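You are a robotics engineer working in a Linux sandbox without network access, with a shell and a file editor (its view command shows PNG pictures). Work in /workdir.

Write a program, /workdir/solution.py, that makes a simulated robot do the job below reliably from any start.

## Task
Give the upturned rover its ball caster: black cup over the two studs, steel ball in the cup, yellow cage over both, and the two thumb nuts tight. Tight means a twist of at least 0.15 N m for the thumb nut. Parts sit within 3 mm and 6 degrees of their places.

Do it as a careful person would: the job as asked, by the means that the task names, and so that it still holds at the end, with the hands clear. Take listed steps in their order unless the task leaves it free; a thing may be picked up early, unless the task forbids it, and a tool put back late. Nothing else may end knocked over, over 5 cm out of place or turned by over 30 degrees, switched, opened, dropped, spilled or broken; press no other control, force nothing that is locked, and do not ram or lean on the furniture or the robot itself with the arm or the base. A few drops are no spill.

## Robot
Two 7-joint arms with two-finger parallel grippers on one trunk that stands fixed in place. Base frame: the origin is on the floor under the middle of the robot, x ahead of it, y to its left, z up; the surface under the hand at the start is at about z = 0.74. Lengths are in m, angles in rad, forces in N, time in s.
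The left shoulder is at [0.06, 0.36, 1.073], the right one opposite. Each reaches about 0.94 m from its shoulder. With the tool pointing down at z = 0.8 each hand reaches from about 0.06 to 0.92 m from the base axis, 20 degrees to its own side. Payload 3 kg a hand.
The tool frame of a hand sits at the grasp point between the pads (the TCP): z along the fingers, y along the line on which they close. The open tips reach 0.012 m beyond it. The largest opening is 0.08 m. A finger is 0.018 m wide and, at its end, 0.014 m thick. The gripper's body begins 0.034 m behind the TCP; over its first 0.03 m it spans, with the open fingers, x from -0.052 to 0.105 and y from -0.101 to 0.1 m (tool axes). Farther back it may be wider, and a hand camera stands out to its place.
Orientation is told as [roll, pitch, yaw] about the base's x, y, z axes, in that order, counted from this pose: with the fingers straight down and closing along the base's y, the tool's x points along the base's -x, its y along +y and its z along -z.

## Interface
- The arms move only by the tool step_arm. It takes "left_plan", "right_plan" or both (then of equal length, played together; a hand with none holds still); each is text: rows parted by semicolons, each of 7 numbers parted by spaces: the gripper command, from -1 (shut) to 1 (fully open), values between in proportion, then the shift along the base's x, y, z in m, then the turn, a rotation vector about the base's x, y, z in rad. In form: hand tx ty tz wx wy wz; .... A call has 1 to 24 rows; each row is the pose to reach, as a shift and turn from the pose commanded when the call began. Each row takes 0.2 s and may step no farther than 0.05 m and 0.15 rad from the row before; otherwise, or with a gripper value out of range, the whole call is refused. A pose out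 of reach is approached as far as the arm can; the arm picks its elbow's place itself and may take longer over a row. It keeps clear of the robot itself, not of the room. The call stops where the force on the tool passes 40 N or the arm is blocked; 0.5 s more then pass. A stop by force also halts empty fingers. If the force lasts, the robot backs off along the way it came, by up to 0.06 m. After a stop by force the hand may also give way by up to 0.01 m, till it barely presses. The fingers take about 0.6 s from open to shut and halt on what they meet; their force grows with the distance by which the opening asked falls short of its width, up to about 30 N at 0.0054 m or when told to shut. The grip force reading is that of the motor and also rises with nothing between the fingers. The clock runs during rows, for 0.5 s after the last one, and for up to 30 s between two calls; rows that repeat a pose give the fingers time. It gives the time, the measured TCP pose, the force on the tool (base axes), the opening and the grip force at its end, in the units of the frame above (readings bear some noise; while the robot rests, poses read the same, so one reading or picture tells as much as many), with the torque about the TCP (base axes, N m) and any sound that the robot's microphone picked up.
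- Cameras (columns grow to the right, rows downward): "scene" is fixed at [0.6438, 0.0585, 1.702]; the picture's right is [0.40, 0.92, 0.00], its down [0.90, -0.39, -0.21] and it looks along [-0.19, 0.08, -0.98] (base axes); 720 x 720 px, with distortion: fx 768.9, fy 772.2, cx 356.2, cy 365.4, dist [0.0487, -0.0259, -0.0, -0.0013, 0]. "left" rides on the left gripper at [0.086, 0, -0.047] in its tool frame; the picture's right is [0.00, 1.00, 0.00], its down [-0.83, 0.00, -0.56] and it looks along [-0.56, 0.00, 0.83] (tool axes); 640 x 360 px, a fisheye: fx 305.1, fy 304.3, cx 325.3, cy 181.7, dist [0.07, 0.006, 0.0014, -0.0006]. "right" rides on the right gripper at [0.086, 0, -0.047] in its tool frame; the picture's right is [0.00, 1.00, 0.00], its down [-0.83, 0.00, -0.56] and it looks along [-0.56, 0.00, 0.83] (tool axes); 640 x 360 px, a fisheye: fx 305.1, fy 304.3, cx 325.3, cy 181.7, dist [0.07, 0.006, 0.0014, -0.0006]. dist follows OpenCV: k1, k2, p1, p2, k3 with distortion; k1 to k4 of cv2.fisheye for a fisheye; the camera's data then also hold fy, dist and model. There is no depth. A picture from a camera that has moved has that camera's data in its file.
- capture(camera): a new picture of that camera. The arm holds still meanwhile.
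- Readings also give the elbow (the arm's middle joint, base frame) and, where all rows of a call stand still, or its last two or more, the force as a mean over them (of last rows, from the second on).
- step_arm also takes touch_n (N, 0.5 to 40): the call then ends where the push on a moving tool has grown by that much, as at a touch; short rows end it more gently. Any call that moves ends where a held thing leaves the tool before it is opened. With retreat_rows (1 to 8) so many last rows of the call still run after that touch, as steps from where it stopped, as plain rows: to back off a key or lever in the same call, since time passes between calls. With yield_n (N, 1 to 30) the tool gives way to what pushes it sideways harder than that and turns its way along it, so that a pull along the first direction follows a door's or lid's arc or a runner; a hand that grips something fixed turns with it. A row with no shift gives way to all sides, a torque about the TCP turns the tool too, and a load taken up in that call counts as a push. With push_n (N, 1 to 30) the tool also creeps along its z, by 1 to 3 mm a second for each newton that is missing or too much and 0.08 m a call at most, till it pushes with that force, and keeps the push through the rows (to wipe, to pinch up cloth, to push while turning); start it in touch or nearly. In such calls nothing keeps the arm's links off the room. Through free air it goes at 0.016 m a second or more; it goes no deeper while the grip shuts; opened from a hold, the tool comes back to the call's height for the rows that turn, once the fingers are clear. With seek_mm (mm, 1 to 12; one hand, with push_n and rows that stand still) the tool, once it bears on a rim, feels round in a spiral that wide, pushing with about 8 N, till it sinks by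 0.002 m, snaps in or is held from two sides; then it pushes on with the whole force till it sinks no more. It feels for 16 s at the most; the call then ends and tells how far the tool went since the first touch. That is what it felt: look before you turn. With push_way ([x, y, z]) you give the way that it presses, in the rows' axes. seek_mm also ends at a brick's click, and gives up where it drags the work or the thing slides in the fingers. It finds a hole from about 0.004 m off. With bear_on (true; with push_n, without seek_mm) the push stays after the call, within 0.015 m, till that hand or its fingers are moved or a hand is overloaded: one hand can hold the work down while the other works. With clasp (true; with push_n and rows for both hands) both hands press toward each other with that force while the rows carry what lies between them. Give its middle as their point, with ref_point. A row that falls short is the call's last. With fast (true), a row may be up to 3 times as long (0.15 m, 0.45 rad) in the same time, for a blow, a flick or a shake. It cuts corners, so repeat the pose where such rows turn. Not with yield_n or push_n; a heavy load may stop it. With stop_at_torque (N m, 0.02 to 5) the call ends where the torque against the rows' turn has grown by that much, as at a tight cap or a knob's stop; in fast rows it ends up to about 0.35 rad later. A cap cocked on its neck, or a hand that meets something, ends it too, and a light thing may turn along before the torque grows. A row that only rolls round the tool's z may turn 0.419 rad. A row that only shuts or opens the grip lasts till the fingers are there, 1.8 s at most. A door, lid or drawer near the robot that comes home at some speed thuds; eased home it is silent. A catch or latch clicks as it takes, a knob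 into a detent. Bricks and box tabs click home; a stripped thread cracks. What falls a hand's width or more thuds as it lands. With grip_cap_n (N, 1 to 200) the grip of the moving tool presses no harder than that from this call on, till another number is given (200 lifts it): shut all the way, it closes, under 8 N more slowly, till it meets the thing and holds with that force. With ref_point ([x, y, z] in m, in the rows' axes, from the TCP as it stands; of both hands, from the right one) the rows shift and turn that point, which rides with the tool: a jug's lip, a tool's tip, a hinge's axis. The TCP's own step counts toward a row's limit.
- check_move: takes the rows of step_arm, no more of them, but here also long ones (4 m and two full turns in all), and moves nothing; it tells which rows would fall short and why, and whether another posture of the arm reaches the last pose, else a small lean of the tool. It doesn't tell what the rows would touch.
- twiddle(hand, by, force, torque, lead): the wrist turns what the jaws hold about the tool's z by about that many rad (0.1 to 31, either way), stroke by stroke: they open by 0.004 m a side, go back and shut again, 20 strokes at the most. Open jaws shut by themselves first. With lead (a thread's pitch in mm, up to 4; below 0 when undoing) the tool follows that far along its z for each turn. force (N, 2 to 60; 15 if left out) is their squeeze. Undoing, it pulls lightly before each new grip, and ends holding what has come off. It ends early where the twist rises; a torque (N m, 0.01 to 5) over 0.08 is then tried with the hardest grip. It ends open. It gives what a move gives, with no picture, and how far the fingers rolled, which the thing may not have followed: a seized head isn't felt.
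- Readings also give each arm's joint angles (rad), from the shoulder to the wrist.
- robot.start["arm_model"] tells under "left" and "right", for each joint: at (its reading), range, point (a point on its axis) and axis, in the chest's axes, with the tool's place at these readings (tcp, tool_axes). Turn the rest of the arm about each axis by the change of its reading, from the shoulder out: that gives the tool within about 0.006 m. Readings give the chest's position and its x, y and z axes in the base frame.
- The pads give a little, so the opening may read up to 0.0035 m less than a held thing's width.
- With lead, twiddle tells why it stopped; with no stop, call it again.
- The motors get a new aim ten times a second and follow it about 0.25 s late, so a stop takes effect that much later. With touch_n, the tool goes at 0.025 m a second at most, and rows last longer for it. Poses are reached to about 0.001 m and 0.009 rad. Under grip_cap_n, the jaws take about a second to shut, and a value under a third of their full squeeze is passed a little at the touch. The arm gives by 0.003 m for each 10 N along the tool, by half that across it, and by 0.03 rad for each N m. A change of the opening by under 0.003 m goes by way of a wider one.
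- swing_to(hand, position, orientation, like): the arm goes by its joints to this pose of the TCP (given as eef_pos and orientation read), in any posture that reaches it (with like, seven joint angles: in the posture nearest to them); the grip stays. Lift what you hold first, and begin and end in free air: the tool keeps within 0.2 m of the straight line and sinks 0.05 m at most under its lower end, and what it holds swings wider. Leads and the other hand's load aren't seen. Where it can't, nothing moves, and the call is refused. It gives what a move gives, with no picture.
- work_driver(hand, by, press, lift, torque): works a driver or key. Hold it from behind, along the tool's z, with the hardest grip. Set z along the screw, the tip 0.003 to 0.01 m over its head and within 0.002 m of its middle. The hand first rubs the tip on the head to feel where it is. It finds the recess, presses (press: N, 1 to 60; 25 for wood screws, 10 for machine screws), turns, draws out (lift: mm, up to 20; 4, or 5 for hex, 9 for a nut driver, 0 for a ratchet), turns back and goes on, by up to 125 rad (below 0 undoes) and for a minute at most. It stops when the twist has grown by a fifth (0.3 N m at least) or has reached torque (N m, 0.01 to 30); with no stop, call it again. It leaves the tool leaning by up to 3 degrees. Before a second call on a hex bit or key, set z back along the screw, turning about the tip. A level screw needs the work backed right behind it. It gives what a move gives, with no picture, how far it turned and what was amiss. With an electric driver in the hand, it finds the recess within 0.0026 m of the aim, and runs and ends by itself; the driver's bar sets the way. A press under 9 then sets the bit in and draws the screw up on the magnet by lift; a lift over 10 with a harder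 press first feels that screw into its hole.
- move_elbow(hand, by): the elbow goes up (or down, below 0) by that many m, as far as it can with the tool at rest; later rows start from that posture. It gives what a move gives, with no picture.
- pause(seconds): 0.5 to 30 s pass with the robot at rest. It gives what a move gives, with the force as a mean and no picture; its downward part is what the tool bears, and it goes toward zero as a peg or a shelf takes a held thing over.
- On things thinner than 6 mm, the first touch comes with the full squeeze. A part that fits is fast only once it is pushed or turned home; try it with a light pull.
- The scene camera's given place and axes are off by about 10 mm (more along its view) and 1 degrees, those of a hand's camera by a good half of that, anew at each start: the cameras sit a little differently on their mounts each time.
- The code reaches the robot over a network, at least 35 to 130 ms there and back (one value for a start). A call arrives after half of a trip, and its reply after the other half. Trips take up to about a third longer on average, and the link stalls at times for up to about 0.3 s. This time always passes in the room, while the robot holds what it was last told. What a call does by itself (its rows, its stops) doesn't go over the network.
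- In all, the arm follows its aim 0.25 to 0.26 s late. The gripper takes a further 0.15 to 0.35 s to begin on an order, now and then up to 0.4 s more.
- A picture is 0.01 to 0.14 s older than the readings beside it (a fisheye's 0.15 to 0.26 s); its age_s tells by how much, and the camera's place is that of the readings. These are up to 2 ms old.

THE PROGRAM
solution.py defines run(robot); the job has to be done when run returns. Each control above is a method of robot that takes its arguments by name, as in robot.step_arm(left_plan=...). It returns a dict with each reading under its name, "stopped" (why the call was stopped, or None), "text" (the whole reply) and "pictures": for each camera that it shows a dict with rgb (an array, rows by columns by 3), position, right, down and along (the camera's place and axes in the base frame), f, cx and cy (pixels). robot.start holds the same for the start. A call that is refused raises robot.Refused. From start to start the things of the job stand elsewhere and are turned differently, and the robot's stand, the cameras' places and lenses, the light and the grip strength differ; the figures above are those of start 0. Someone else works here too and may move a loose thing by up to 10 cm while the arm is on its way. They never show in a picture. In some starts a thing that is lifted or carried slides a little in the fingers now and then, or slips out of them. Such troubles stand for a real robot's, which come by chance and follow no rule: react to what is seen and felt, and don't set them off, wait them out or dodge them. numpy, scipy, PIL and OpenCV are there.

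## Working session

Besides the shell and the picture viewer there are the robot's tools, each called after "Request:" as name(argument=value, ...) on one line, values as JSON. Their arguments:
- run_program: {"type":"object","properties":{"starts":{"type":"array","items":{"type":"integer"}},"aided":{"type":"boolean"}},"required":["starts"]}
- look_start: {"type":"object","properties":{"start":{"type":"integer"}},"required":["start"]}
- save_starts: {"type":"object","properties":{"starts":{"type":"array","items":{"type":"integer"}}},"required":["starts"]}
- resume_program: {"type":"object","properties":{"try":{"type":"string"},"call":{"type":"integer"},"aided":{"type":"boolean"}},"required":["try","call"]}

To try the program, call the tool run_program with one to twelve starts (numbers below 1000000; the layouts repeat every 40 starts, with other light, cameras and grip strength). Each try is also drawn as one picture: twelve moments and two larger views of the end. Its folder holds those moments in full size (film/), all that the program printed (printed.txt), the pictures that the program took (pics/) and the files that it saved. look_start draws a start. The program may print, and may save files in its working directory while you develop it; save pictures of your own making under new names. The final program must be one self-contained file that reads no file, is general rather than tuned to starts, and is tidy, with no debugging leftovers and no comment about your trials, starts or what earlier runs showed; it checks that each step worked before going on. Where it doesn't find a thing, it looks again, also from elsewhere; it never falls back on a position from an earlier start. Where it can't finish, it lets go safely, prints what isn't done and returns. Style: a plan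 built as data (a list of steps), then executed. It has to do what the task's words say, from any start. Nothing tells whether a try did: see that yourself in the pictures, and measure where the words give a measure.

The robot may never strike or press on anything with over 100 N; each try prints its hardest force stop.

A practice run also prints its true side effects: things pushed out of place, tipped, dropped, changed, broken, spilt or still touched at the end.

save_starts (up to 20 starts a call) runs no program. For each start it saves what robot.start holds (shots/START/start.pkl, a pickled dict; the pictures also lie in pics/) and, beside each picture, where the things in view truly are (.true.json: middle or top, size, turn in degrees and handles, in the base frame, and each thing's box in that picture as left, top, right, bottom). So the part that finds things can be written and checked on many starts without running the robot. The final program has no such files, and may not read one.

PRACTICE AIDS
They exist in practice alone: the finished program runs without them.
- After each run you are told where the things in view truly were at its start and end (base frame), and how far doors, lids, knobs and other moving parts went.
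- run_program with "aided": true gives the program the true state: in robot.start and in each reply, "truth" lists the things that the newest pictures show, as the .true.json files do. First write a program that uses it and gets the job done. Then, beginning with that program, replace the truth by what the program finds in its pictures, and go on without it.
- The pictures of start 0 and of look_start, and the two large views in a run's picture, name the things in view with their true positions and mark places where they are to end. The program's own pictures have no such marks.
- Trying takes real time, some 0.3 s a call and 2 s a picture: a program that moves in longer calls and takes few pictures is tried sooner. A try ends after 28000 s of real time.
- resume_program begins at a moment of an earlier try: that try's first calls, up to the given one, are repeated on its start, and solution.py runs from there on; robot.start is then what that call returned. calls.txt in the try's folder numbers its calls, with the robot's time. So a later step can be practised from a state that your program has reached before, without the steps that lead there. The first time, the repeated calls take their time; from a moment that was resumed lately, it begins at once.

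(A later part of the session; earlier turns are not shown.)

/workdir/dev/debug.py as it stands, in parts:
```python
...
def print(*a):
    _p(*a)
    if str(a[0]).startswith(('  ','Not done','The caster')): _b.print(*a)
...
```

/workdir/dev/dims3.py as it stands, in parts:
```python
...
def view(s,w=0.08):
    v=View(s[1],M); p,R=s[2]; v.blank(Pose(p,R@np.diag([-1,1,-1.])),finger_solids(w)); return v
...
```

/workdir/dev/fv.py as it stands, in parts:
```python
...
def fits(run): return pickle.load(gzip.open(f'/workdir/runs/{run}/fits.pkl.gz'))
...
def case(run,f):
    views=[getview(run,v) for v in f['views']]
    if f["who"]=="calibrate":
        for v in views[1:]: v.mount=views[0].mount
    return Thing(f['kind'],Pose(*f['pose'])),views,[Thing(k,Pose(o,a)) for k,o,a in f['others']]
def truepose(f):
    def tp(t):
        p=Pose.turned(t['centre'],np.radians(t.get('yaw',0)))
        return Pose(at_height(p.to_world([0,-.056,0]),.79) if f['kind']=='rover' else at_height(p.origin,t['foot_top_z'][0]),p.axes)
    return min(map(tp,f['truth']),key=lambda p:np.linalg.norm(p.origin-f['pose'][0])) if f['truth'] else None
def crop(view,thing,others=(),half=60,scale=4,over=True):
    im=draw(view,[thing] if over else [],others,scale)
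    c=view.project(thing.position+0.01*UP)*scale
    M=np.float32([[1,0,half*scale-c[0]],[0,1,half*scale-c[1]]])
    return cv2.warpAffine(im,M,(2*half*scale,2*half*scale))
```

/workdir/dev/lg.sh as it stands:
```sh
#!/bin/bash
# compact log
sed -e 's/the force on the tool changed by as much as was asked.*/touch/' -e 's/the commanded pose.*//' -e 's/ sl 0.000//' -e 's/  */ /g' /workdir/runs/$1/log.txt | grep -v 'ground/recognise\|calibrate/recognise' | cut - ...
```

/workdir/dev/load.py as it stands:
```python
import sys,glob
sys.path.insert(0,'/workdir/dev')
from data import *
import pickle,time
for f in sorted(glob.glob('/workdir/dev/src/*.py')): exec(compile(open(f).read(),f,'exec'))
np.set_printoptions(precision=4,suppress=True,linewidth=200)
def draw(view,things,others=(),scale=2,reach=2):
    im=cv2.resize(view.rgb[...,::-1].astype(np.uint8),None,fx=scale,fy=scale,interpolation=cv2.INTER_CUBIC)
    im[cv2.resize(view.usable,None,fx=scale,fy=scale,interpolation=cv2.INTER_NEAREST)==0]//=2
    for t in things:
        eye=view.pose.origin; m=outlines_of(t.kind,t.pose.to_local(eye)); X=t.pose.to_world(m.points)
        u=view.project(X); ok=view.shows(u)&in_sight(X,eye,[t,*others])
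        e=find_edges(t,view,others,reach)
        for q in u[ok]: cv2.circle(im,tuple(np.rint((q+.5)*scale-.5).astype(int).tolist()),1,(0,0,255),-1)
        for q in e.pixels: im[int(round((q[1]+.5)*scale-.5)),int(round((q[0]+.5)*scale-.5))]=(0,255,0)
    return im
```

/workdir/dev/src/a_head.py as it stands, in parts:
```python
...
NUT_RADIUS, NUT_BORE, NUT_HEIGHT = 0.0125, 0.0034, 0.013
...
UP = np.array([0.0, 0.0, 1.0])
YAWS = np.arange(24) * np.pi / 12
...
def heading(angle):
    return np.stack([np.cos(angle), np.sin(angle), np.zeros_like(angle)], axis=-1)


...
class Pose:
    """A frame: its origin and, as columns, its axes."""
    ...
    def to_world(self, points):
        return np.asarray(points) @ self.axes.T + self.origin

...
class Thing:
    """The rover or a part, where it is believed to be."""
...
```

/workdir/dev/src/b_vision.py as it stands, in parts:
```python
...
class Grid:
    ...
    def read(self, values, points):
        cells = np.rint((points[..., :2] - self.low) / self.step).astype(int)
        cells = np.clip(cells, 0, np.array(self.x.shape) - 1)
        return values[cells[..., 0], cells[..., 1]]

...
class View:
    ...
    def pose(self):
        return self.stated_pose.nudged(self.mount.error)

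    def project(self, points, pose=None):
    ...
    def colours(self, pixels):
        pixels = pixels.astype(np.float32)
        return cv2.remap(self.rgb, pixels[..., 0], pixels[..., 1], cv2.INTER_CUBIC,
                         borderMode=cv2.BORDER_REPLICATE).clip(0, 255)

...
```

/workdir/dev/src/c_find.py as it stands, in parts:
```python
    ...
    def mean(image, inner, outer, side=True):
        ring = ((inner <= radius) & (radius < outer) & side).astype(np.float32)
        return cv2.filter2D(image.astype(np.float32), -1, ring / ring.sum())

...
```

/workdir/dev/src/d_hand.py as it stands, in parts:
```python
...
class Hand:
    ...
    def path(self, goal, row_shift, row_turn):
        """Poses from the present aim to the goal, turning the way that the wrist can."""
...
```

View /workdir/dev/m1.png

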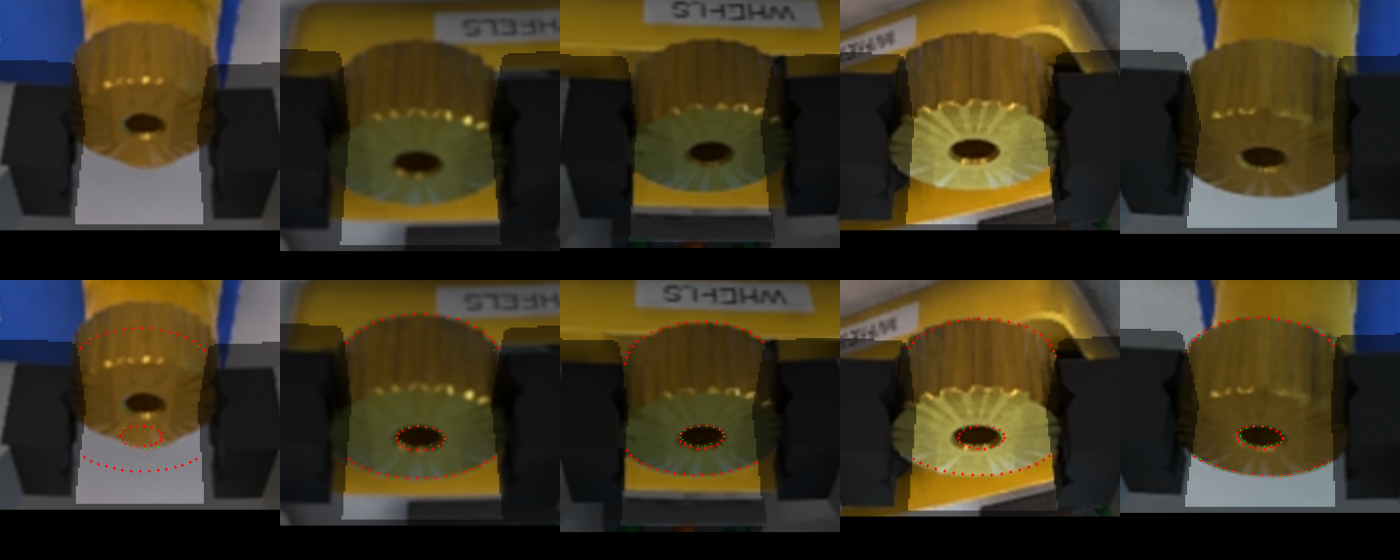

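```bash
cd /workdir; cat > dev/cl.sh <<'EOF'
#!/bin/bash
# calls a..b of a run
sed -n $2,$3p /workdir/runs/$1/calls_log.txt | sed -e 's/the force on the tool changed by as much as was asked.*/touch/' -e 's/the commanded pose.*//' -e "s/'stops so far: [^']*',* *//" -e 's/step_arm //' | grep -v "pause\|capture" | cut -c1-${4:-260}
EOF
chmod +x dev/cl.sh; grep -n "stops so far" runs/025_start30/calls_log.txt | head -1 | cut -c1-260; dev/lg.sh 025_start35 200 | grep -A14 "put the cage"; n=$(grep -n "'touch_n': 8" runs/025_start35/calls_log.txt | cut -d: -f1 | tr '\n' ' '); echo $n; set -- $n; dev/cl.sh 025_start35 $(($2-4)) $(($2+20))
```

```text
223:#223 t=368.8 step_arm {'touch_n': 3.0} right rows=4 p=[0.6933, -0.1526, 0.8273] o=[0.0, 0.0, 1.712] F=[-0.5, -0.6, 0.9] T=[0.0, 0.05, 0.03] w=0.0125 ['stops so far: 1, the hardest at 40 N', 'stopped in row 4 (right hand): the force on the tool passed its l
put the cage over both
 fit recognise/recognise cage ['159l'] sup 1.00 at [0.5985 0.3002 0.7441] yaw 1.571 moved [-0.3 -0. 1.6] err [ 0.5 0.2 -0.9]
 fit recognise/recognise nut ['159l'] sup 0.92 at [0.5168 0.1657 0.7399] yaw 0.000 moved [-0.3 -0.9 -2.6] err [ 0.8 0.7 -0.1]
 grasp #107 cage left cost 0.2 crowd 0.0 yaw -1.57 lean -0.00 direct True
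 fit fetch/pick cage ['159l', '168l'] sup 0.94 at [0.5985 0.3002 0.744 ] yaw 1.571 moved [-0. -0. -0.1] err [ 0.5 0.2 -1. ]
 fit line_up/measure_grip cage ['178l'] sup 0.91 at [ 0.6815 -0.0234 0.8569] yaw 2.570 sl 0.001 moved [1. 0.1 0. ] err [ 0.5 0.6 -0.1]
 fit trim_rover/rover_in rover ['178l'] sup 0.65 at [ 0.6798 -0.0233 0.79 ] yaw 2.578 moved [-0.3 0.7 -0. ] err [ 1.1 0.2 -0. ]
 #121 t=183.5 ["stopped in row 3 (left hand): touch
 the cage stopped -0.8 mm from its seat; lining it up again
 fit line_up/measure_grip cage ['187l'] sup 0.89 at [ 0.6795 -0.0235 0.857 ] yaw 2.579 sl 0.003 moved [-0.2 0.1 -0. ] err [ 0.5 0.5 -1. ]
 fit trim_rover/rover_in rover ['187l'] sup 0.68 at [ 0.6796 -0.023 0.79 ] yaw 2.581 moved [-0.1 0.3 -0. ] err [ 1. 0.5 -0. ]
 #135 t=198.1 ["stopped in row 4 (left hand): touch
 the cage stopped -1.0 mm from its seat; lining it up again
 fit line_up/measure_grip cage ['201l'] sup 0.92 at [ 0.679 -0.0236 0.856 ] yaw 2.582 sl 0.004 moved [-0.2 0.1 -0.1] err [ 0. 0.4 -1. ]
 fit trim_rover/rover_in rover ['201l'] sup 0.65 at [ 0.6793 -0.0225 0.79 ] yaw 2.583 moved [-0.3 0.5 -0. ] err [ 0.7 1. -0. ]
122 136 164
#132 t=195.1 {} left rows=1 p=[0.6784, -0.0234, 0.8417] o=[-0.004, -0.014, -0.558] F=[0.9, 1.0, -0.2] T=[-0.01, 0.0, -0.01] w=0.0386 []
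#134 t=196.9 {} left rows=1 p=[0.6785, -0.0223, 0.8424] o=[-0.004, -0.014, -0.558] F=[-1.1, 0.3, 0.3] T=[-0.01, 0.02, -0.04] w=0.0386 []
#135 t=198.1 {'touch_n': 4.0} left rows=6 p=[0.6787, -0.0222, 0.8364] o=[-0.003, -0.012, -0.559] F=[0.0, -0.6, -0.8] T=[0.0, 0.01, 0.0] w=0.0386 ["stopped in row 4 (left hand): touch
#136 t=199.7 {'touch_n': 8.0} left rows=5 p=[0.6789, -0.0232, 0.8182] o=[-0.002, -0.003, -0.56] F=[-0.5, 0.1, 6.3] T=[-0.03, 0.13, -0.03] w=0.0386 []
#137 t=200.7 {} left rows=2 p=[0.6781, -0.0235, 0.879] o=[0.0, -0.002, -0.559] F=[-0.5, -0.5, -1.0] T=[-0.02, 0.08, 0.0] w=0.0386 []
#140 t=204.2 {'touch_n': 4.0} left rows=8 p=[0.6781, -0.0228, 0.8422] o=[0.0, -0.004, -0.561] F=[0.2, 0.6, -1.7] T=[-0.05, -0.06, -0.01] w=0.0386 []
#142 t=207.3 {'touch_n': 4.0} left rows=6 p=[0.6785, -0.0225, 0.8184] o=[0.0, -0.004, -0.558] F=[0.2, -0.2, 1.3] T=[-0.01, -0.04, 0.01] w=0.0386 ["stopped in row 6 (left hand): touch
#143 t=208.4 {} left rows=1 p=[0.6786, -0.0222, 0.8187] o=[-0.005, -0.005, -0.56] F=[-0.1, 0.8, -0.7] T=[0.03, 0.01, -0.05] w=0.0466 []
#144 t=209.4 {} left rows=2 p=[0.6787, -0.0225, 0.8793] o=[-0.005, -0.005, -0.56] F=[0.5, 0.2, -0.4] T=[0.0, -0.02, -0.03] w=0.0466 []
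#147 t=212.4 {} left rows=6 p=[0.7457, 0.1622, 0.9268] o=[-0.007, 0.197, -0.286] F=[-0.7, 0.3, -0.1] T=[0.0, -0.02, 0.02] w=0.0466 []
#150 t=215.5 {} left rows=4 p=[0.7522, 0.1605, 0.8807] o=[-0.002, -0.003, 0.005] F=[-0.6, 0.2, -0.1] T=[0.0, 0.0, 0.0] w=0.0354 []
#151 t=219.6 {'touch_n': 4.0} left rows=18 p=[0.753, 0.1601, 0.79] o=[-0.002, -0.002, 0.002] F=[-0.2, -0.1, 0.7] T=[0.0, 0.0, 0.01] w=0.0354 []
#154 t=221.7 {} left rows=1 p=[0.7532, 0.1601, 0.7887] o=[-0.002, -0.002, 0.002] F=[0.5, -0.2, 0.3] T=[0.01, -0.02, -0.03] w=0.0354 []
#155 t=223.8 {'touch_n': 4.0} left rows=8 p=[0.7534, 0.16, 0.7536] o=[-0.002, -0.004, 0.002] F=[0.3, -1.1, -0.1] T=[0.0, 0.05, -0.04] w=0.0354 []
#156 t=225.0 {} left rows=1 p=[0.7535, 0.16, 0.7534] o=[-0.002, -0.002, 0.002] F=[-0.5, -0.6, -0.6] T=[0.01, 0.0, 0.02] w=0.0251 []
```

```bash
cd /workdir; dev/lg.sh 025_start34 200 | grep -v "stops so far" | grep -A24 "put the cage"; dev/lg.sh 025_start26 200 | grep -B3 -A6 "touched something"
```

```text
put the cage over both
 fit recognise/recognise cage ['138l'] sup 1.00 at [0.4751 0.2845 0.7402] yaw 1.551 moved [-0.2 0.2 -2.3] err [ 0.1 -0.5 0.2]
 grasp #98 cage right cost 1.4 crowd 1.4 yaw 1.55 lean 0.00 direct True
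 fit close_fit/close_fit cage ['152r'] sup 0.80 at [0.476 0.2864 0.7403] yaw 1.547 moved [0.9 1.9 0.1] err [1. 1.4 0.3]
 fit fetch/pick cage ['138l', '152r'] sup 0.80 at [0.476 0.2864 0.7403] yaw 1.547 moved [0.9 1.9 0.1] err [1. 1.4 0.3]
 #108 t=159.2 ['stopped in row 4 (right hand): the held thing left the tool; 
 the cage slipped out
 fit trim_rover/rover_in rover ['173l'] sup 0.76 at [ 0.6636 -0.141 0.79 ] yaw 1.262 moved [-1.6 -1.1 -0. ] err [-1.6 0.3 0. ]
 fit fell_into_place/shows_in_place cage ['173l'] sup 0.60 at [ 0.6622 -0.1417 0.7955] yaw 1.266 sl 0.085 moved [-1.4 -0.6 -0.6] err [ 154.2 -432.7 55.5]
 fit recognise/recognise rover ['182r'] sup 0.86 at [ 0.6645 -0.1403 0.79 ] yaw 1.261 moved [-2.3 1.3 0. ] err [-0.7 1. 0. ]
 fit recognise/recognise cage ['193r'] sup 0.19 at [ 0.899 -0.1035 0.7402] yaw 1.619 moved [ 4.5 1.7 -2.3] err [ 391. -394.5 0.2]
 fit tilted/fit_propped cage ['193r'] sup 0.32 at [ 0.9039 -0.1035 0.7375] yaw 1.565 sl 0.254 moved [ 9.4 1.7 -5. ] err [ 395.9 -394.5 -2.5]
 fit recognise/recognise cage ['193r'] sup 0.28 at [ 0.8477 -0.0605 0.7434] yaw 3.134 moved [ 2.7 -2.8 0.9] err [ 339.7 -351.5 3.4]
 fit tilted/fit_propped cage ['193r'] sup 0.33 at [ 0.8368 -0.0527 0.7403] yaw 2.968 sl 0.612 moved [-8.2 5. -2.2] err [ 328.8 -343.7 0.3]
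 fit recognise/recognise cage ['193r'] sup 0.25 at [ 0.8982 -0.1911 0.7415] yaw 1.515 moved [ 3.8 -0.1 -1. ] err [ 390.2 -482.1 1.5]
 fit tilted/fit_propped cage ['193r'] sup 0.37 at [ 0.8893 -0.1848 0.7534] yaw 1.515 sl 0.308 moved [-5.1 6.2 10.9] err [ 381.3 -475.8 13.4]
 fit recognise/recognise cage ['204l'] sup 0.26 at [0.5212 0.2515 0.7427] yaw 1.793 moved [ 4.4 -4.2 0.2] err [ 13.2 -39.5 2.7]
 fit tilted/fit_propped cage ['204l'] sup 0.32 at [0.5212 0.2493 0.7533] yaw 1.795 sl 0.067 moved [ 4.4 -6.4 10.8] err [ 13.2 -41.7 13.3]
 fit recognise/recognise cage ['204l'] sup 0.29 at [0.5017 0.3382 0.7433] yaw 1.788 moved [1.8 5.5 0.8] err [-6.3 47.2 3.3]
 fit tilted/fit_propped cage ['204l'] sup 0.42 at [0.5037 0.331 0.735 ] yaw 1.762 sl 0.435 moved [ 3.8 -1.7 -7.5] err [-4.3 40. -5. ]
 fit recognise/recognise cage ['207l'] sup 0.29 at [0.5038 0.3301 0.7415] yaw 1.790 moved [ 2.5 5.3 -1. ] err [-4.2 39.1 1.5]
 fit tilted/fit_propped cage ['207l'] sup 0.35 at [0.5028 0.3318 0.7516] yaw 1.790 sl 0.104 moved [1.5 7. 9.1] err [-5.2 40.8 11.6]
 fit recognise/recognise cage ['207l'] sup 0.29 at [0.523 0.2435 0.7432] yaw 1.792 moved [ 5.1 -5.1 0.7] err [ 15. -47.5 3.2]
 fit tilted/fit_propped cage ['207l'] sup 0.35 at [0.5191 0.2597 0.7498] yaw 1.784 sl 0.136 moved [ 1.2 11.2 7.3] err [ 11.1 -31.3 9.8]
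 fit recognise/recognise cage ['216l'] sup 0.29 at [0.5205 0.2501 0.745 ] yaw 1.788 moved [ 4.5 -5.3 2.5] err [ 12.5 -40.9 5. ]
--
Not done: put the cage over both; put the first nut on its stud; tighten the first nut; put the second nut on its stud; tighten the second nut
end 744 1380.9
tighten the second nut
 fit trim_rover/rover_in rover ['404l'] sup 0.86 at [ 0.7201 -0.0782 0.79 ] yaw 2.513 moved [-0.3 -0.1 -0. ] err [-1.8 -0.5 -0. ]
 #254 t=407.5 ["stopped in row 12 (left hand): touch
 the hand touched something on its way down to the second nut
 fit trim_rover/rover_in rover ['413l'] sup 0.81 at [ 0.72 -0.0778 0.79 ] yaw 2.515 moved [-0.1 0.3 -0. ] err [-1.9 -0.2 -0. ]
 #321 t=553.8 ['stopped in row 2 (left hand): the torque grew by the amount asked; 
 #330 t=565.0 ["stopped in row 4 (left hand): touch
 the second nut holds against 0.30 N m, -0.1 mm above the cage
== #331 t=565.9
let go
```

```bash
cd /workdir/dev; ./cl.sh 025_start34 102 112; ./cl.sh 025_start26 252 262;  python3 - <<'EOF'
from fv import *
run='025_start34'
F=[f for f in fits(run) if f['kind']=='cage']
print(F[-1]['truth'])
ims=[]
for tag in ['204l','207l']:
    f=[f for f in F if f['views'][-1][0]==tag][-1]
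    t,views,others=case(run,f)
    ims.append(crop(views[-1],Thing('cage',Pose([0.508,0.291,0.745])),others,half=100,scale=3,over=False))
cv2.imwrite('m1.png',np.hstack(ims))
EOF
```

```text
#102 t=151.0 {'touch_n': 4.0} right rows=17 p=[0.4749, 0.2836, 0.799] o=[0.003, 0.003, 1.55] F=[-0.6, 0.3, -0.1] T=[-0.02, 0.01, 0.0] w=0.0489 []
#105 t=153.2 {} right rows=1 p=[0.4751, 0.2861, 0.7992] o=[0.003, 0.002, 1.55] F=[-0.4, 0.4, 0.4] T=[-0.01, -0.01, -0.01] w=0.0489 []
#106 t=155.3 {'touch_n': 4.0} right rows=8 p=[0.4761, 0.2853, 0.7637] o=[0.003, 0.003, 1.55] F=[-0.1, -0.6, 0.0] T=[-0.01, 0.01, -0.07] w=0.0489 []
#107 t=156.9 {} right rows=1 p=[0.476, 0.2853, 0.7638] o=[0.003, 0.003, 1.55] F=[-0.6, 0.2, 0.2] T=[0.03, 0.0, 0.02] w=0.0386 []
#108 t=159.2 {} right rows=4 p=[0.4749, 0.2865, 0.8807] o=[-0.001, -0.002, 1.548] F=[0.4, 0.3, 0.4] T=[-0.02, 0.0, 0.0] w=0.0 ['stopped in row 4 (right hand): the held thing left the tool; 
#111 t=162.3 {} right rows=1 p=[0.4749, 0.2865, 0.8807] o=[-0.001, -0.002, 1.548] F=[0.0, -1.0, -0.7] T=[-0.01, 0.0, 0.01] w=0.0079 []
#112 t=166.8 {} right rows=20 p=[0.3879, -0.3539, 1.0609] o=[0.002, -0.004, 0.143] F=[0.1, 0.3, 0.9] T=[-0.04, 0.02, -0.03] w=0.0079 []
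#254 t=407.5 {'touch_n': 4.0} left rows=13 p=[0.6769, -0.0491, 0.8329] o=[-0.004, 0.0, -0.63] F=[-0.4, -0.4, -0.4] T=[-0.03, 0.04, -0.01] w=0.0325 ["stopped in row 12 (left hand): touch
#256 t=409.5 {} left rows=2 p=[0.6755, -0.0485, 0.8791] o=[-0.004, -0.002, -0.63] F=[-0.3, 0.3, -1.6] T=[0.02, -0.01, 0.0] w=0.0325 []
#258 t=411.4 {} right rows=1 p=[0.3798, -0.421, 1.0802] o=[-0.003, -0.002, 0.0] F=[0.1, -0.1, -0.5] T=[-0.02, 0.03, 0.0] w=0.0122 []
#259 t=412.2 {} left rows=1 p=[0.6763, -0.0473, 0.8795] o=[-0.004, -0.002, -0.63] F=[0.5, 0.1, 0.8] T=[-0.01, -0.01, 0.0] w=0.0325 []
#262 t=416.6 {'touch_n': 4.0} left rows=13 p=[0.6799, -0.0469, 0.8161] o=[0.002, 0.005, -0.622] F=[0.0, -0.4, 0.5] T=[-0.01, -0.03, -0.02] w=0.0325 []
[{'name': 'caster cage', 'centre': [0.508, 0.291, 0.768], 'size': [0.132, 0.042, 0.036], 'yaw': 102.0, 'tilt': 89, 'foot_top_z': [0.74, 0.797]}]
```

View /workdir/dev/m1.png

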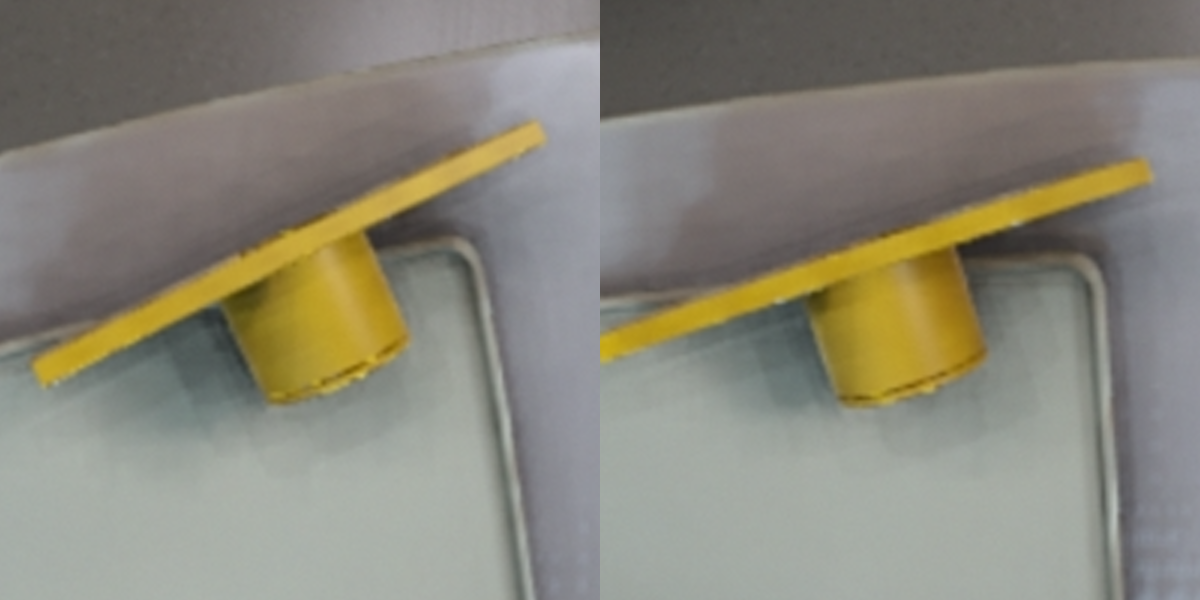

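```bash
cd /workdir/dev; cat > t21.py <<'EOF'
from fv import *
import re,os
for d in sorted(glob.glob('/workdir/runs/0*')):
    if not os.path.exists(d+'/log.txt') or not os.path.exists(d+'/fits.pkl.gz'): continue
    L=open(d+'/log.txt').read().split('\n')
    for i,l in enumerate(L):
        m=re.match(r'\s+the (\w+) slipped out',l)
        if not m: continue
        kind=m.group(1); t=None
        for k in range(i-1,max(i-4,0),-1):
            mm=re.search(r'#(\d+) t=([\d.]+)',L[k])
            if mm: n,t=int(mm.group(1)),float(mm.group(2)); break
        if t is None: print(d[14:],kind,'?'); continue
        C=open(d+'/calls_log.txt').read().split('\n')
        p=re.search(r'p=(\[.*?\])',C[n-1]); p0=re.search(r'p=(\[.*?\])',C[n-2])
        F=[f for f in fits(d[14:]) if f['kind']==kind and f['views'][-1][0] and int(f['views'][-1][0][:-1])>t and f['truth']]
        tr=[(x['centre'],x.get('tilt')) for x in F[0]['truth']] if F else None
        print(d[14:],kind,n,'from',p0 and p0.group(1),'at',p and p.group(1),tr, 'FAIL' if any(x.startswith('Not done') for x in L) else 'ok')
EOF
python3 t21.py
```

```text
015_start13 nut ?
015_start14 cup 82 from [0.8309, -0.377, 0.879] at [0.8311, -0.3754, 0.8013] [([0.833, -0.374, 0.752], 0)] ok
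017_start13 nut ?
020_start16 nut 186 from [0.6523, -0.0075, 0.8803] at [0.6756, 0.0026, 0.8804] [([0.588, -0.013, 0.746], 0), ([0.676, -0.006, 0.752], 90)] FAIL
020_start16 nut ?
020_start17 nut 262 from [0.6398, 0.0632, 0.7546] at [0.6395, 0.0621, 0.8792] [([0.64, 0.062, 0.746], 0), ([0.616, -0.15, 0.808], 0)] ok
021_start16 nut 58 from [0.6958, -0.0019, 0.7538] at [0.6959, -0.0042, 0.8802] [([0.597, -0.009, 0.752], 90), ([0.71, -0.009, 0.746], 0)] ok
022_start20 cage 140 from [0.6435, 0.0433, 0.7625] at [0.6426, 0.0446, 0.8787] [([0.654, 0.044, 0.758], 0)] ok
025_start30 nut 258 from [0.3796, -0.4181, 1.0788] at [0.6011, -0.0755, 0.9911] [([0.186, 0.651, 0.068], 0), ([0.118, 0.572, 0.074], 0)] FAIL
025_start34 cage 108 from [0.476, 0.2853, 0.7638] at [0.4749, 0.2865, 0.8807] [([0.508, 0.291, 0.768], 89)] FAIL
```

```bash
cd /workdir; cat dev/src/c_find.py
```

```text
# ---------------------------------------------------------------- finding things

Sighting = namedtuple("Sighting", "score pose")
Pattern = namedtuple("Pattern", "height step radius period least_score")
PATTERNS = {
    "rover": Pattern(DECK_HEIGHT, 0.004, 0.19, 2 * np.pi, 0.5),
    "cup": Pattern(0.008, 0.0025, 0.09, np.pi, 0.55),
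    "cage": Pattern(0.008, 0.0025, 0.09, np.pi, 0.55),
    "nut": Pattern(0.010, 0.0015, 0.03, None, 0.65),
    "ball": Pattern(0.015, 0.0015, 0.03, None, 0.08),
}
LEAST_BALL_SCORE, LEAST_STRAY_BALL_SCORE = 0.85, 1.0
LEAST_SUPPORT = {"rover": 0.4, "cup": 0.5, "cage": 0.5, "nut": 0.35, "ball": 0.35}

# How a stray plate may lie: how high its middle is over the table or deck, and its slope.
PROPPED = [(height, slope) for height in (0.004, 0.014, 0.025)
           for slope in (0.0, 0.2, -0.2, 0.45, -0.45) if 0.05 * abs(slope) < height + 0.007]


def blurred(image, grid, width):
    return cv2.GaussianBlur(image, (0, 0), width / grid.step)


def shades(view, grid, z):
    """The view from above as logarithms, 0 for the colour of the bare table."""
    colours, shown = view.from_above(grid, z)
    pixels = np.log(view.rgb[::4, ::4].reshape(-1, 3) + 12.0)
    plain = pixels[np.ptp(pixels, axis=1) < 0.3]
    brightness = plain.mean(axis=1)
    table = np.median(plain[brightness >= np.median(brightness)], axis=0)
    return np.log(colours + 12.0) - table, shown


def tints(shade):
    """How surely each cell is blue, yellow or dark."""
    red, green, blue = np.moveaxis(shade, -1, 0)
    return {"blue": ramp(blue - np.maximum(red, green), 0.15, 0.4),
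            "yellow": ramp(np.minimum(red, green) - blue, 0.3, 0.6),
            "dark": ramp(-shade.max(axis=-1), 0.35, 0.75)}


def contrast(shade, grid):
    """The change of shade over 2 mm at each cell."""
    smooth = blurred(shade, grid, 0.0008)
    slopes = np.gradient(smooth, grid.step, axis=(0, 1))
    return 0.002 * np.sqrt((slopes[0] ** 2 + slopes[1] ** 2).mean(axis=-1))


def sharpness(view, grid):
    """How much fine detail the picture has at each cell of the table."""
    shade = np.log(view.rgb + 12.0)
    detail = abs(cv2.GaussianBlur(shade, (0, 0), 0.9) - cv2.GaussianBlur(shade, (0, 0), 2.2))
    detail = cv2.dilate(detail.mean(axis=2), np.ones((3, 3)))
    pixels = view.project(grid.points(TABLE_Z + BOARD_HEIGHT)).astype(np.float32)
    return cv2.remap(detail, pixels[..., 0], pixels[..., 1], cv2.INTER_LINEAR)


def template(kind, x, y, on_deck):
    """Weights by tint that add up to about 1 on the thing and to 0 on an even ground."""
    def mean_of(region):
        return region / region.sum()

    def band(solid, inner, outer):
        distance = sideways_distance(solid, x, y)
        return (inner < distance) & (distance < outer)

    if kind == "rover":
        motors, wheels = (np.any([band(solid, -1, -0.002) for solid in solids], axis=0)
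                          for solids in (MOTORS, WHEELS))
        deck = band(DECK, -1, -0.002) & ~motors & (y > PLATE_HALF_WIDTH + 0.005)
        around = band(DECK, 0.004, 0.02)
        return {"blue": mean_of(deck) - 0.4 * mean_of(motors) - 0.6 * mean_of(around),
                "dark": 0.25 * (mean_of(wheels) - mean_of(motors))}
    solid = SOLIDS[kind][0]
    if kind == "nut":
        around = mean_of(band(solid, 0.005, 0.013))
        yellow = mean_of(band(solid, -0.008, -0.001)) - 1.5 * around
        return {"yellow": yellow} if on_deck else {"yellow": yellow, "blue": -around}
    inside = band(solid, -1, -0.002) & (np.hypot(x, y) > BOSS[kind].radius)
    ends = abs(x) > PLATE_HALF_LENGTH
    around = band(solid, 0.003, 0.013)
    weights = mean_of(inside) - 0.6 * mean_of(around & ~ends) - 0.4 * mean_of(around & ends)
    return {"dark" if kind == "cup" else "yellow": weights}


def template_scores(kind, shade, shown, grid, on_deck):
    """For each cell, the best match of the thing's template and the yaw that gives it."""
    pattern = PATTERNS[kind]
    layers = {name: np.where(shown, layer, 0.3).astype(np.float32)
              for name, layer in tints(shade).items()}
    half = int(pattern.radius / grid.step)
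    x, y = np.mgrid[-half:half + 1, -half:half + 1] * grid.step
    yaws = np.arange(0.0, pattern.period, np.pi / 40) if pattern.period else np.zeros(1)
    scores = []
    for yaw in yaws:
        weights = template(kind, x * np.cos(yaw) + y * np.sin(yaw),
                           y * np.cos(yaw) - x * np.sin(yaw), on_deck)
        scores.append(sum(cv2.filter2D(layers[name], -1, kernel.astype(np.float32))
                          for name, kernel in weights.items()))
    return np.max(scores, axis=0), yaws[np.argmax(scores, axis=0)]


def ball_scores(shade, shown, grid, strayed):
    """The ball is a small, cool glint among reflections, on a calm and light ground.

    A ball that has strayed may have rolled against something, so one calm side will do.
    """
    half = int(PATTERNS["ball"].radius / grid.step)
    x, y = np.mgrid[-half:half + 1, -half:half + 1] * grid.step
    radius = np.hypot(x, y)

    def mean(image, inner, outer, side=True):
        ring = ((inner <= radius) & (radius < outer) & side).astype(np.float32)
        return cv2.filter2D(image.astype(np.float32), -1, ring / ring.sum())

    red, green, blue = np.moveaxis(shade, -1, 0)
    busy = ramp(contrast(shade, grid), 0.05, 0.15)
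    painted = ramp(np.maximum(abs(red - green), red - blue), 0.2, 0.4)
    cool = blurred(blue + 0.7 * (blue - red), grid, 0.0015)
    ground = cv2.medianBlur(np.uint8(100 + 50 * cool.clip(-2, 3)), 2 * half + 1) / 50.0 - 2
    glint = cv2.dilate(cool, grid.disc(0.009)) - ground
    sides = [x * way[0] + y * way[1] > 0 for way in heading(YAWS[::3])] if strayed else [True]
    unrest = np.min([mean(np.maximum(busy, painted), 0.017, 0.022, side) for side in sides], axis=0)
    score = (ramp(glint, 0.15, 0.65) * mean(busy, 0.0, 0.011) - 1.5 * unrest
             - 1.5 * mean(painted, 0.0, 0.011) - ramp(-ground, 0.55, 1.0))
    return np.where(mean(shown, 0.0, 0.02) > 0.98, score, 0.0), np.zeros_like(score)


def sightings(kind, view, low, high, strayed=False, on_deck=False):
    """Where a thing of this kind seems to stand between two corners of the table, best first."""
    pattern = PATTERNS[kind]
    floor = TABLE_Z + (DECK_HEIGHT if on_deck else 0.0)
    grid = Grid(low - pattern.radius, high + pattern.radius, pattern.step)
    shade, shown = shades(view, grid, floor + pattern.height)
    if kind == "ball":
        scores, yaws = ball_scores(shade, shown, grid, strayed)
    else:
        scores, yaws = template_scores(kind, shade, shown, grid, on_deck)
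    scores[(grid.x < low[0]) | (grid.x > high[0]) | (grid.y < low[1]) | (grid.y > high[1])] = 0.0
    z = floor + (DECK_HEIGHT if kind == "rover" else 0.0 if on_deck else BOARD_HEIGHT / 2)
    least_score = pattern.least_score * (0.7 if strayed else 1.0)
    found = []
    while scores.max() > least_score and len(found) < (12 if strayed else 6):
        cell = np.unravel_index(scores.argmax(), scores.shape)
        span = np.hypot(grid.x - grid.x[cell], grid.y - grid.y[cell])
        weights = np.maximum(scores - 0.9 * scores[cell], 0.0) * (span < 0.01)
        centre = [np.average(grid.x, weights=weights), np.average(grid.y, weights=weights), z]
        found.append(Sighting(float(scores[cell]), Pose.turned(centre, yaws[cell])))
        scores[span < 0.75 * pattern.radius] = 0.0
    if kind == "ball":
        fits = [fit_ball(Thing(kind, seen.pose), [view]) for seen in found]
        found = [Sighting(seen.score + result.support, result.pose)
                 for seen, result in zip(found, fits)]
        found = [seen for seen in found
                 if seen.score > (LEAST_STRAY_BALL_SCORE if strayed else LEAST_BALL_SCORE)]
    return sorted(found, key=lambda seen: -seen.score)


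def new_sightings(kind, view, low, high, known, strayed):
    """The sightings that the known things do not explain; a stray part may be on the deck."""
    rovers = [thing for thing in known if thing.kind == "rover"]
    found = [seen for seen in sightings(kind, view, low, high, strayed)
             if in_sight(seen.pose.origin[None] + 0.012 * UP, view.pose.origin, rovers)[0]]
    if strayed and kind != "ball":
        for thing in known:
            if kind == "nut" and thing.kind == "cage":
                view = view.without(thing.pose, SOLIDS["cage"])
        found += [seen for seen in sightings(kind, view, low, high, strayed, on_deck=True)
                  if rovers[0].distance(seen.pose.origin) < 0.01]
    return [seen for seen in sorted(found, key=lambda seen: -seen.score)
            if all(flat_distance(seen.pose.origin, thing.position) > 0.018
                   for thing in known if thing.kind == kind)]


def fit_propped(plate, view, others):
    """Fit a plate that may rest on something or lean against it."""
    def best(guesses):
        fits = [fit(Thing(plate.kind, guess), [view], TUMBLED, others) for guess in guesses]
        return max(fits, key=lambda result: result.support
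                   * (result.pose.origin[2] > plate.position[2] - 0.008))

    ray = plate.position + PATTERNS[plate.kind].height * UP - view.pose.origin
    sloped = best(Pose.turned(plate.position + ray * height / ray[2], plate.pose.yaw, slope)
                  for height, slope in PROPPED)
    return best(sloped.pose.nudged([0.0, 0.0, 0.0, roll, 0.0, 0.0])
                for roll in np.linspace(-0.45, 0.45, 7))


def fit_on_rim(nut, view, others):
    """Fit a nut that stands on its rim; the face toward the camera counts as its top."""
    centre = nut.position + NUT_RADIUS * UP
    toward = bearing(view.pose.origin - centre)
    guesses = [Pose.turned(centre, toward + turn, np.pi / 2) @ Pose(-NUT_HEIGHT / 2 * UP)
               for turn in np.linspace(-1.4, 1.4, 8)]
    return max((fit(Thing("nut", guess), [view], ON_RIM, others) for guess in guesses),
               key=lambda result: result.support)


def recognise(thing, view, radius, others, spread, strayed=False):
    """The pose of a thing within the radius of where it is believed to be, if it shows there."""
    period = PATTERNS[thing.kind].period
    found = new_sightings(thing.kind, view, thing.position - radius, thing.position + radius,
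                          others, strayed)
    found.sort(key=lambda seen: 2 * flat_distance(seen.pose.origin, thing.position) - seen.score)
    for sighting in found[:3]:
        if thing.kind == "ball":
            return sighting.pose
        turn = wrap(sighting.pose.yaw - thing.pose.yaw, period) if period else 0.0
        guess = Thing(thing.kind, Pose.turned(sighting.pose.origin, thing.pose.yaw + turn))
        result = fit(guess, [view], spread, others)
        if strayed:
            tilted = (fit_propped if thing.kind in PLATES else fit_on_rim)(guess, view, others)
            if tilted.support > max(result.support, LEAST_SUPPORT[thing.kind]) + 0.1:
                result = tilted
        if result.support >= LEAST_SUPPORT[thing.kind]:
            return result.pose
    return None


def ball_shows_in_cup(view, foot):
    """Whether the cup's mouth holds something that is neither black nor the deck's blue."""
    grid = Grid.around(foot, 0.005, 0.0005)
    shade, shown = shades(view, grid, foot[2] + 1.7 * BALL_RADIUS)
    return (shown & (shade.max(axis=-1) > -0.45) & (tints(shade)["blue"] < 0.5)).mean() > 0.2


def table_edge(roughness, shown, grid, things):
    """How far each cell lies inside the table's near edge: the last long line before the things."""
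    nearest = min((thing.position for thing in things), key=lambda position: position[0])
    across = grid.y[0] - nearest[1]
    slopes = np.linspace(-0.15, 0.15, 31)[:, None]
    roughness = cv2.dilate(roughness, grid.disc(grid.step))
    for x in np.arange(nearest[0] - 0.008, nearest[0] - 0.16, -grid.step):
        lines = np.stack(np.broadcast_arrays(x + slopes * across, grid.y[0]), axis=-1)
        seen = grid.read(shown, lines)
        shares = (seen & (grid.read(roughness, lines) > 0.035)).sum(axis=1) / seen.sum(1).clip(150)
        if shares.max() > 0.75:
            return grid.x - x - slopes[shares.argmax()] * (grid.y - nearest[1])
    return grid.x - nearest[0] + 0.015


class Ground:
    """What one view tells about the table between the known things.

    The spot of a part that is about to be lifted counts as bare.
    """

    LOW_CLUTTER, BULKY_CLUTTER = 0.012, 0.043

    def __init__(self, view, centre, things, lifted=None):
        self.grid = grid = Grid.around(centre, 0.36, 0.002)
        shade, in_picture = shades(view, grid, TABLE_Z + BOARD_HEIGHT)
        shown, vacated, taken = in_picture.copy(), False, np.zeros_like(in_picture)
        for thing in things:
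            rest = view.without(thing.pose, SOLIDS[thing.kind])
            hidden = in_picture & ~rest.from_above(grid, TABLE_Z + BOARD_HEIGHT)[1]
            shown &= ~hidden
            if thing is lifted:
                vacated = cv2.dilate(np.uint8(hidden), grid.disc(0.006)) > 0
            else:
                taken |= thing.distance(grid.points(TABLE_Z), with_space_below=True) < 0.01
        roughness = contrast(shade, grid)
        odd = (np.ptp(shade, axis=-1) > 0.5) | (shade.max(axis=-1) < -0.75)
        rough = np.uint8(shown & ((roughness > 0.07) | odd) | ~in_picture)
        bulky = cv2.morphologyEx(rough, cv2.MORPH_CLOSE, grid.disc(0.012))
        bulky = cv2.morphologyEx(bulky, cv2.MORPH_OPEN, grid.disc(0.02))
        self.heights = TABLE_Z + np.maximum(self.LOW_CLUTTER * rough, self.BULKY_CLUTTER * bulky)
        self.certainty = np.maximum(ramp(sharpness(view, grid), 0.0, 0.08) ** 2, odd | (bulky > 0))
        self.inland = table_edge(roughness, shown, grid, things)
        bare = (shown & (rough == 0) | vacated) & (bulky == 0) & (self.inland > 0)
        self.room = cv2.distanceTransform(np.uint8(bare & ~taken), cv2.DIST_L2, 5) * grid.step

    def under(self, points):
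        """How likely points are to be inside something rather than in a soft shadow or in air."""
        inside = points[..., 2] < self.grid.read(self.heights, points)
        return inside * np.maximum(0.1, self.grid.read(self.certainty, points))
```

```bash
cd /workdir; cat dev/src/e_choose.py
```

```text
# ---------------------------------------------------------------- choosing grasps and places

# The height of the grasp point over a part's underside, and the part's width there.
Hold = namedtuple("Hold", "height width")
HOLDS = {"cup": Hold(0.020, 2 * BOSS["cup"].radius), "cage": Hold(0.023, 2 * BOSS["cage"].radius),
         "ball": Hold(0.018, 2 * BALL_RADIUS), "nut": Hold(0.014, 2 * NUT_RADIUS)}
FINGER_PLAY = 0.011
LEANS = (0.0, 0.2, -0.2, 0.4, -0.32, 0.55)
PALM_POINTS = np.concatenate([solid_points(solid, 0.008) for solid in PALM])

# Costs count the millimetres by which a hand lacks its margin from other things.
HAND_MARGIN = 0.006
RELAY_COST, DECK_COST = 3.5, 6.0

Grasp = namedtuple("Grasp", "cost hand pose direct")


def grasp_pose(part, turn, lean):
    """The hand round the part, raised so that a leaning fingertip comes no lower."""
    pose = part.pose @ Pose.turned((HOLDS[part.kind].height - 0.006) * UP, turn, lean)
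    rise = 0.0 if part.kind == "ball" else 0.009 * abs(np.sin(lean))
    return (pose @ Pose(0.006 * UP)).shifted(rise * UP)


class Surroundings:
    """What a hand has to keep clear of while it holds a part on the table."""

    def __init__(self, part, things, ground, span):
        self.kind, self.ground, self.span = part.kind, ground, span
        self.others = [thing for thing in things if thing is not part]
        fingers = finger_solids(HOLDS[part.kind].width + FINGER_PLAY)
        self.fingers = np.concatenate([solid_points(solid, 0.005) for solid in fingers])
        sole = fingers[0]._replace(half_x=0.011, half_y=0.010, top=fingers[0].bottom)
        self.tips = np.array([solid_points(sole, 0.002) * (1, side, 1) for side in (-1, 1)])

    def crowding(self, pose):
        fingers, palm = pose.to_world(self.fingers), pose.to_world(PALM_POINTS)
        points = np.concatenate([fingers, palm])
        gap = min([HAND_MARGIN] + [other.distance(points, with_space_below=True).min()
                                   for other in self.others
                                   if flat_distance(other.position, pose.origin) < 0.33])
        tips = self.ground.under(pose.to_world(self.tips)).mean(axis=1).max()
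        palm_in_clutter = self.ground.under(palm - 0.003 * UP).sum()
        too_low = max(0.0, TABLE_Z + 0.025 - palm[:, 2].min())
        astray = max(0.0, self.span[0] - palm[:, 1].min(), palm[:, 1].max() - self.span[1])
        return (1000 * (HAND_MARGIN - gap) + 22 * tips + 1.2 * np.sqrt(palm_in_clutter)
                + 150 * too_low + 100 * astray)


def awkwardness(hand, pose):
    spare = hand.spare_reach(pose.origin, pose.axes[:, 2])
    return 80 * max(0.0, 0.025 - spare) + 0.15 * abs(wrap(pose.yaw - hand.outward(pose.origin)))


def best_grasp(part, hands, placers, surroundings, failed=(), relay_cost=RELAY_COST, leans=LEANS):
    """The cheapest way to pick the part up; it is direct if that hold can also fit the part."""
    grasps = []
    for lean in leans:
        for turn in YAWS:
            pose = grasp_pose(part, turn, lean)
            able = [hand for hand in hands if hand.reaches(pose)]
            if not able:
                continue
            cost = surroundings.crowding(pose) + 2.5 * abs(lean)
            if part.kind in PLATES:
                cost += 3.0 * min(abs(np.sin(turn)), 0.6)
            for other in failed:
                cost += 3.0 * ramp(abs(pose.axes[:, 1] @ other.axes[:, 1]), 0.7, 1.0)
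                cost += 3.0 * ramp(pose.axes[:, 0] @ other.axes[:, 0], 0.7, 1.0)
            for hand in able:
                direct = hand in placers and (lean == 0.0 or part.kind == "ball")
                relays = 0 if direct else 1 if hand in placers else 1.1
                grasps.append(Grasp(cost + awkwardness(hand, pose) + relay_cost * relays,
                                    hand, pose, direct))
    return min(grasps, key=lambda grasp: grasp.cost, default=None)


def free_places(part, receiver, surroundings):
    """Some bare spots that bring the part within the receiving hand's reach, or nearer to it."""
    ground = surroundings.ground
    points = ground.grid.points(TABLE_Z + BOARD_HEIGHT / 2)[::4, ::4].reshape(-1, 3)
    spine = np.linspace(-0.05, 0.05, 5) if part.kind in PLATES else np.zeros(1)
    gap = np.min([other.distance(points, with_space_below=True)
                  for other in surroundings.others if other.kind in ("rover", "cage")], axis=0)
    spare = receiver.spare_reach(points + 0.015 * UP)
    cost = (400 * np.maximum(0.0, 0.02 - spare) + 40 * np.maximum(0.0, 0.08 - gap)
            + 60 * np.maximum(0.0, 0.06 - ground.grid.read(ground.inland, points))
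            + 3 * np.linalg.norm(points - part.position, axis=1))
    cost[spare < min(LEAST_SPARE_REACH, receiver.spare_reach(part.position) + 0.03)] = np.inf
    places = [(DECK_COST, Pose(middle(other), other.pose.axes)) for other in surroundings.others
              if other.kind == "rover" and part.kind != "ball"]
    for yaw in YAWS[:12:2] if part.kind in PLATES else [0.0]:
        room = ground.grid.read(ground.room, points[:, None] + spine[:, None] * heading(yaw)).min(1)
        costs = np.where(room > 0.027, cost + 150 * np.maximum(0.0, 0.04 - room), np.inf)
        for _ in range(8 if part.kind in PLATES else 30):
            best = costs.argmin()
            if np.isfinite(costs[best]):
                places.append((costs[best], Pose.turned(points[best], yaw)))
                costs[np.linalg.norm(points - points[best], axis=1) < 0.025] = np.inf
    return sorted(places, key=lambda place: place[0])


def best_set_down(part, grasp, receiver, surroundings):
    """The pose in which the grasping hand should leave the part for an easy, upright hold."""
    grip = grasp.pose.inverse() @ part.pose
    best_cost, best_pose = np.inf, None
    for cost, place in free_places(part, receiver, surroundings):
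        if cost >= best_cost:
            break
        poses = [place @ Pose.turned(np.zeros(3), turn) @ grip.inverse()
                 for turn in (YAWS[::12] if part.kind in PLATES else YAWS)]
        options = [(surroundings.crowding(pose) + awkwardness(grasp.hand, pose), pose)
                   for pose in poses if grasp.hand.reaches(pose)]
        if options:
            giving, pose = min(options, key=lambda option: option[0])
            taking = best_grasp(Thing(part.kind, place), [receiver], [receiver], surroundings,
                                leans=[0.0])
            cost += giving + (taking.cost if taking else 2 * RELAY_COST)
            if cost < best_cost:
                best_cost, best_pose = cost, pose
    return best_pose


def best_tipping(nut, hands, surroundings):
    """A hand and its way from round a nut on its rim, along the nut's axis and slightly up."""
    centre = nut.pose.to_world(NUT_HEIGHT / 2 * UP)
    ground, options = surroundings.ground, []
    for way in (nut.pose.axes[:, 2], -nut.pose.axes[:, 2]):
        room = ground.grid.read(ground.room, centre + 0.02 * way)
        for turn in (np.pi / 2, -np.pi / 2):
            start = Pose.turned(centre + (FINGERTIP + 0.003) * UP, bearing(way) + turn)
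            end = start.shifted(0.028 * way + 0.008 * UP)
            cost = surroundings.crowding(start) + surroundings.crowding(end) - 300 * min(room, 0.02)
            options += [(cost + awkwardness(hand, start), hand, start, end)
                        for hand in hands if hand.reaches(start) and hand.reaches(end)]
    if not options:
        raise Setback("the nut stands on its rim out of reach")
    return min(options, key=lambda option: option[0])[1:]


def best_rover_shift(rover, hands, things, ground, away_from=None):
    """A short slide over bare table that leaves both studs within reach, and a part in the clear."""
    footprint = rover.pose.to_world(np.concatenate(
        [solid_points(solid._replace(bottom=-DECK_HEIGHT, top=-DECK_HEIGHT), 0.008)
         for solid in (DECK, *WHEELS)]))
    corners = rover.pose.to_world(solid_points(DECK, 0.2))
    studs = rover.pose.to_world([(x, 0.0, STUD_HEIGHT) for x in (-STUD_X, 0.0, STUD_X)])
    least_inland = min(0.0, ground.grid.read(ground.inland, corners).min())
    best_cost, best_shift = np.inf, None
    for shift in Grid.around(np.zeros(2), 0.14, 0.01).points(0.0).reshape(-1, 3):
        spare = np.max([hand.spare_reach(studs + shift) for hand in hands], axis=0).min()
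        inland = ground.grid.read(ground.inland, corners + shift).min()
        if spare < LEAST_SPARE_REACH + 0.008 or inland < least_inland:
            continue
        swept = np.concatenate([footprint + shift / 2, footprint + shift])
        swept = swept[rover.distance(swept, with_space_below=True) > 0.005]
        gap = min([1.0] + [thing.distance(swept).min(initial=1.0) for thing in things])
        cost = (30 * np.linalg.norm(shift) + 150 * max(0.0, 0.025 - spare)
                + 0.2 * ground.under(swept + 0.002 * UP).sum() + 30 * max(0.0, 0.06 - gap))
        if away_from:
            cost += 150 * max(0.0, 0.10 - away_from.distance(footprint + shift).min())
        if gap > 0.008 and cost < best_cost:
            best_cost, best_shift = cost, shift
    return best_shift
```

```bash
cd /workdir/dev; cp -r src src_bak_025; cat ed.py; cat > t22.py <<'EOF'
from fv import *
import os
def nut_slide(nut, view):
    slides = np.arange(-0.002, 0.012, 0.0005)
    tops = nut.pose.to_world(NUT_HEIGHT * UP) - slides[:, None] * UP
    bore, face = (np.log(view.colours(view.project(tops[:, None] + radius * heading(YAWS))).sum(axis=-1) + 30)
                  for radius in (0.6 * NUT_BORE, 2 * NUT_BORE))
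    d=np.percentile(face, 30, axis=1) - bore.mean(axis=1)
    return slides[d.argmax()], d.max()
out=[]
for d in sorted(glob.glob('/workdir/runs/0[12]*')):
    run=d[14:]
    if run<'014' or not os.path.exists(d+'/fits.pkl.gz'): continue
    for f in fits(run):
        if f['who']=='measure_grip' and f['kind']=='nut':
            try: t,views,others=case(run,f)
            except Exception as e: continue
            s,c=nut_slide(t,views[-1]); tp=truepose(f)
            true=(t.position-tp.origin)[2] if tp else np.nan
            out.append((s,c,true))
            if abs(s)>0.0016 or abs(true)>0.002 or c<0.4: print(run,f['views'][-1][0],'slide %.1f contrast %.2f true %.1f sup %.2f'%(s*1000,c,true*1000,f['sup']))
out=np.array(out); print(len(out),np.nanstd(out[:,0]-out[:,2]),np.nanmean(out[:,0]-out[:,2]),np.percentile(out[:,1],[0,5,50]))
EOF
python3 t22.py
```

```text
def sub(fn,old,new):
    s=open('/workdir/dev/src/'+fn).read()
    assert s.count(old)==1,(fn,old,s.count(old))
    open('/workdir/dev/src/'+fn,'w').write(s.replace(old,new))
def between(fn,a,b,new):
    s=open('/workdir/dev/src/'+fn).read()
    i=s.index(a); j=s.index(b,i)
    open('/workdir/dev/src/'+fn,'w').write(s[:i]+new+s[j:])
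A,B,C,D,E,F='a_head.py','b_vision.py','c_find.py','d_hand.py','e_choose.py','f_job.py'
015_start13 438l slide 2.5 contrast 0.80 true 2.4 sup 0.64
015_start39 391r slide 4.5 contrast 1.30 true 5.4 sup 0.58
021_start16 650r slide 4.0 contrast 1.67 true 4.0 sup 0.85
022_start23 366r slide -0.5 contrast 0.68 true -2.3 sup 0.46
025_start30 394l slide 6.5 contrast 0.86 true 6.9 sup 0.18
025_start30 400l slide 6.5 contrast 0.81 true 7.2 sup 0.22
025_start30 425l slide 3.0 contrast 0.04 true 14.8 sup 0.24
94 0.0014436040601465661 0.00026716893088043326 [0.0396 0.7095 1.027 ]
```

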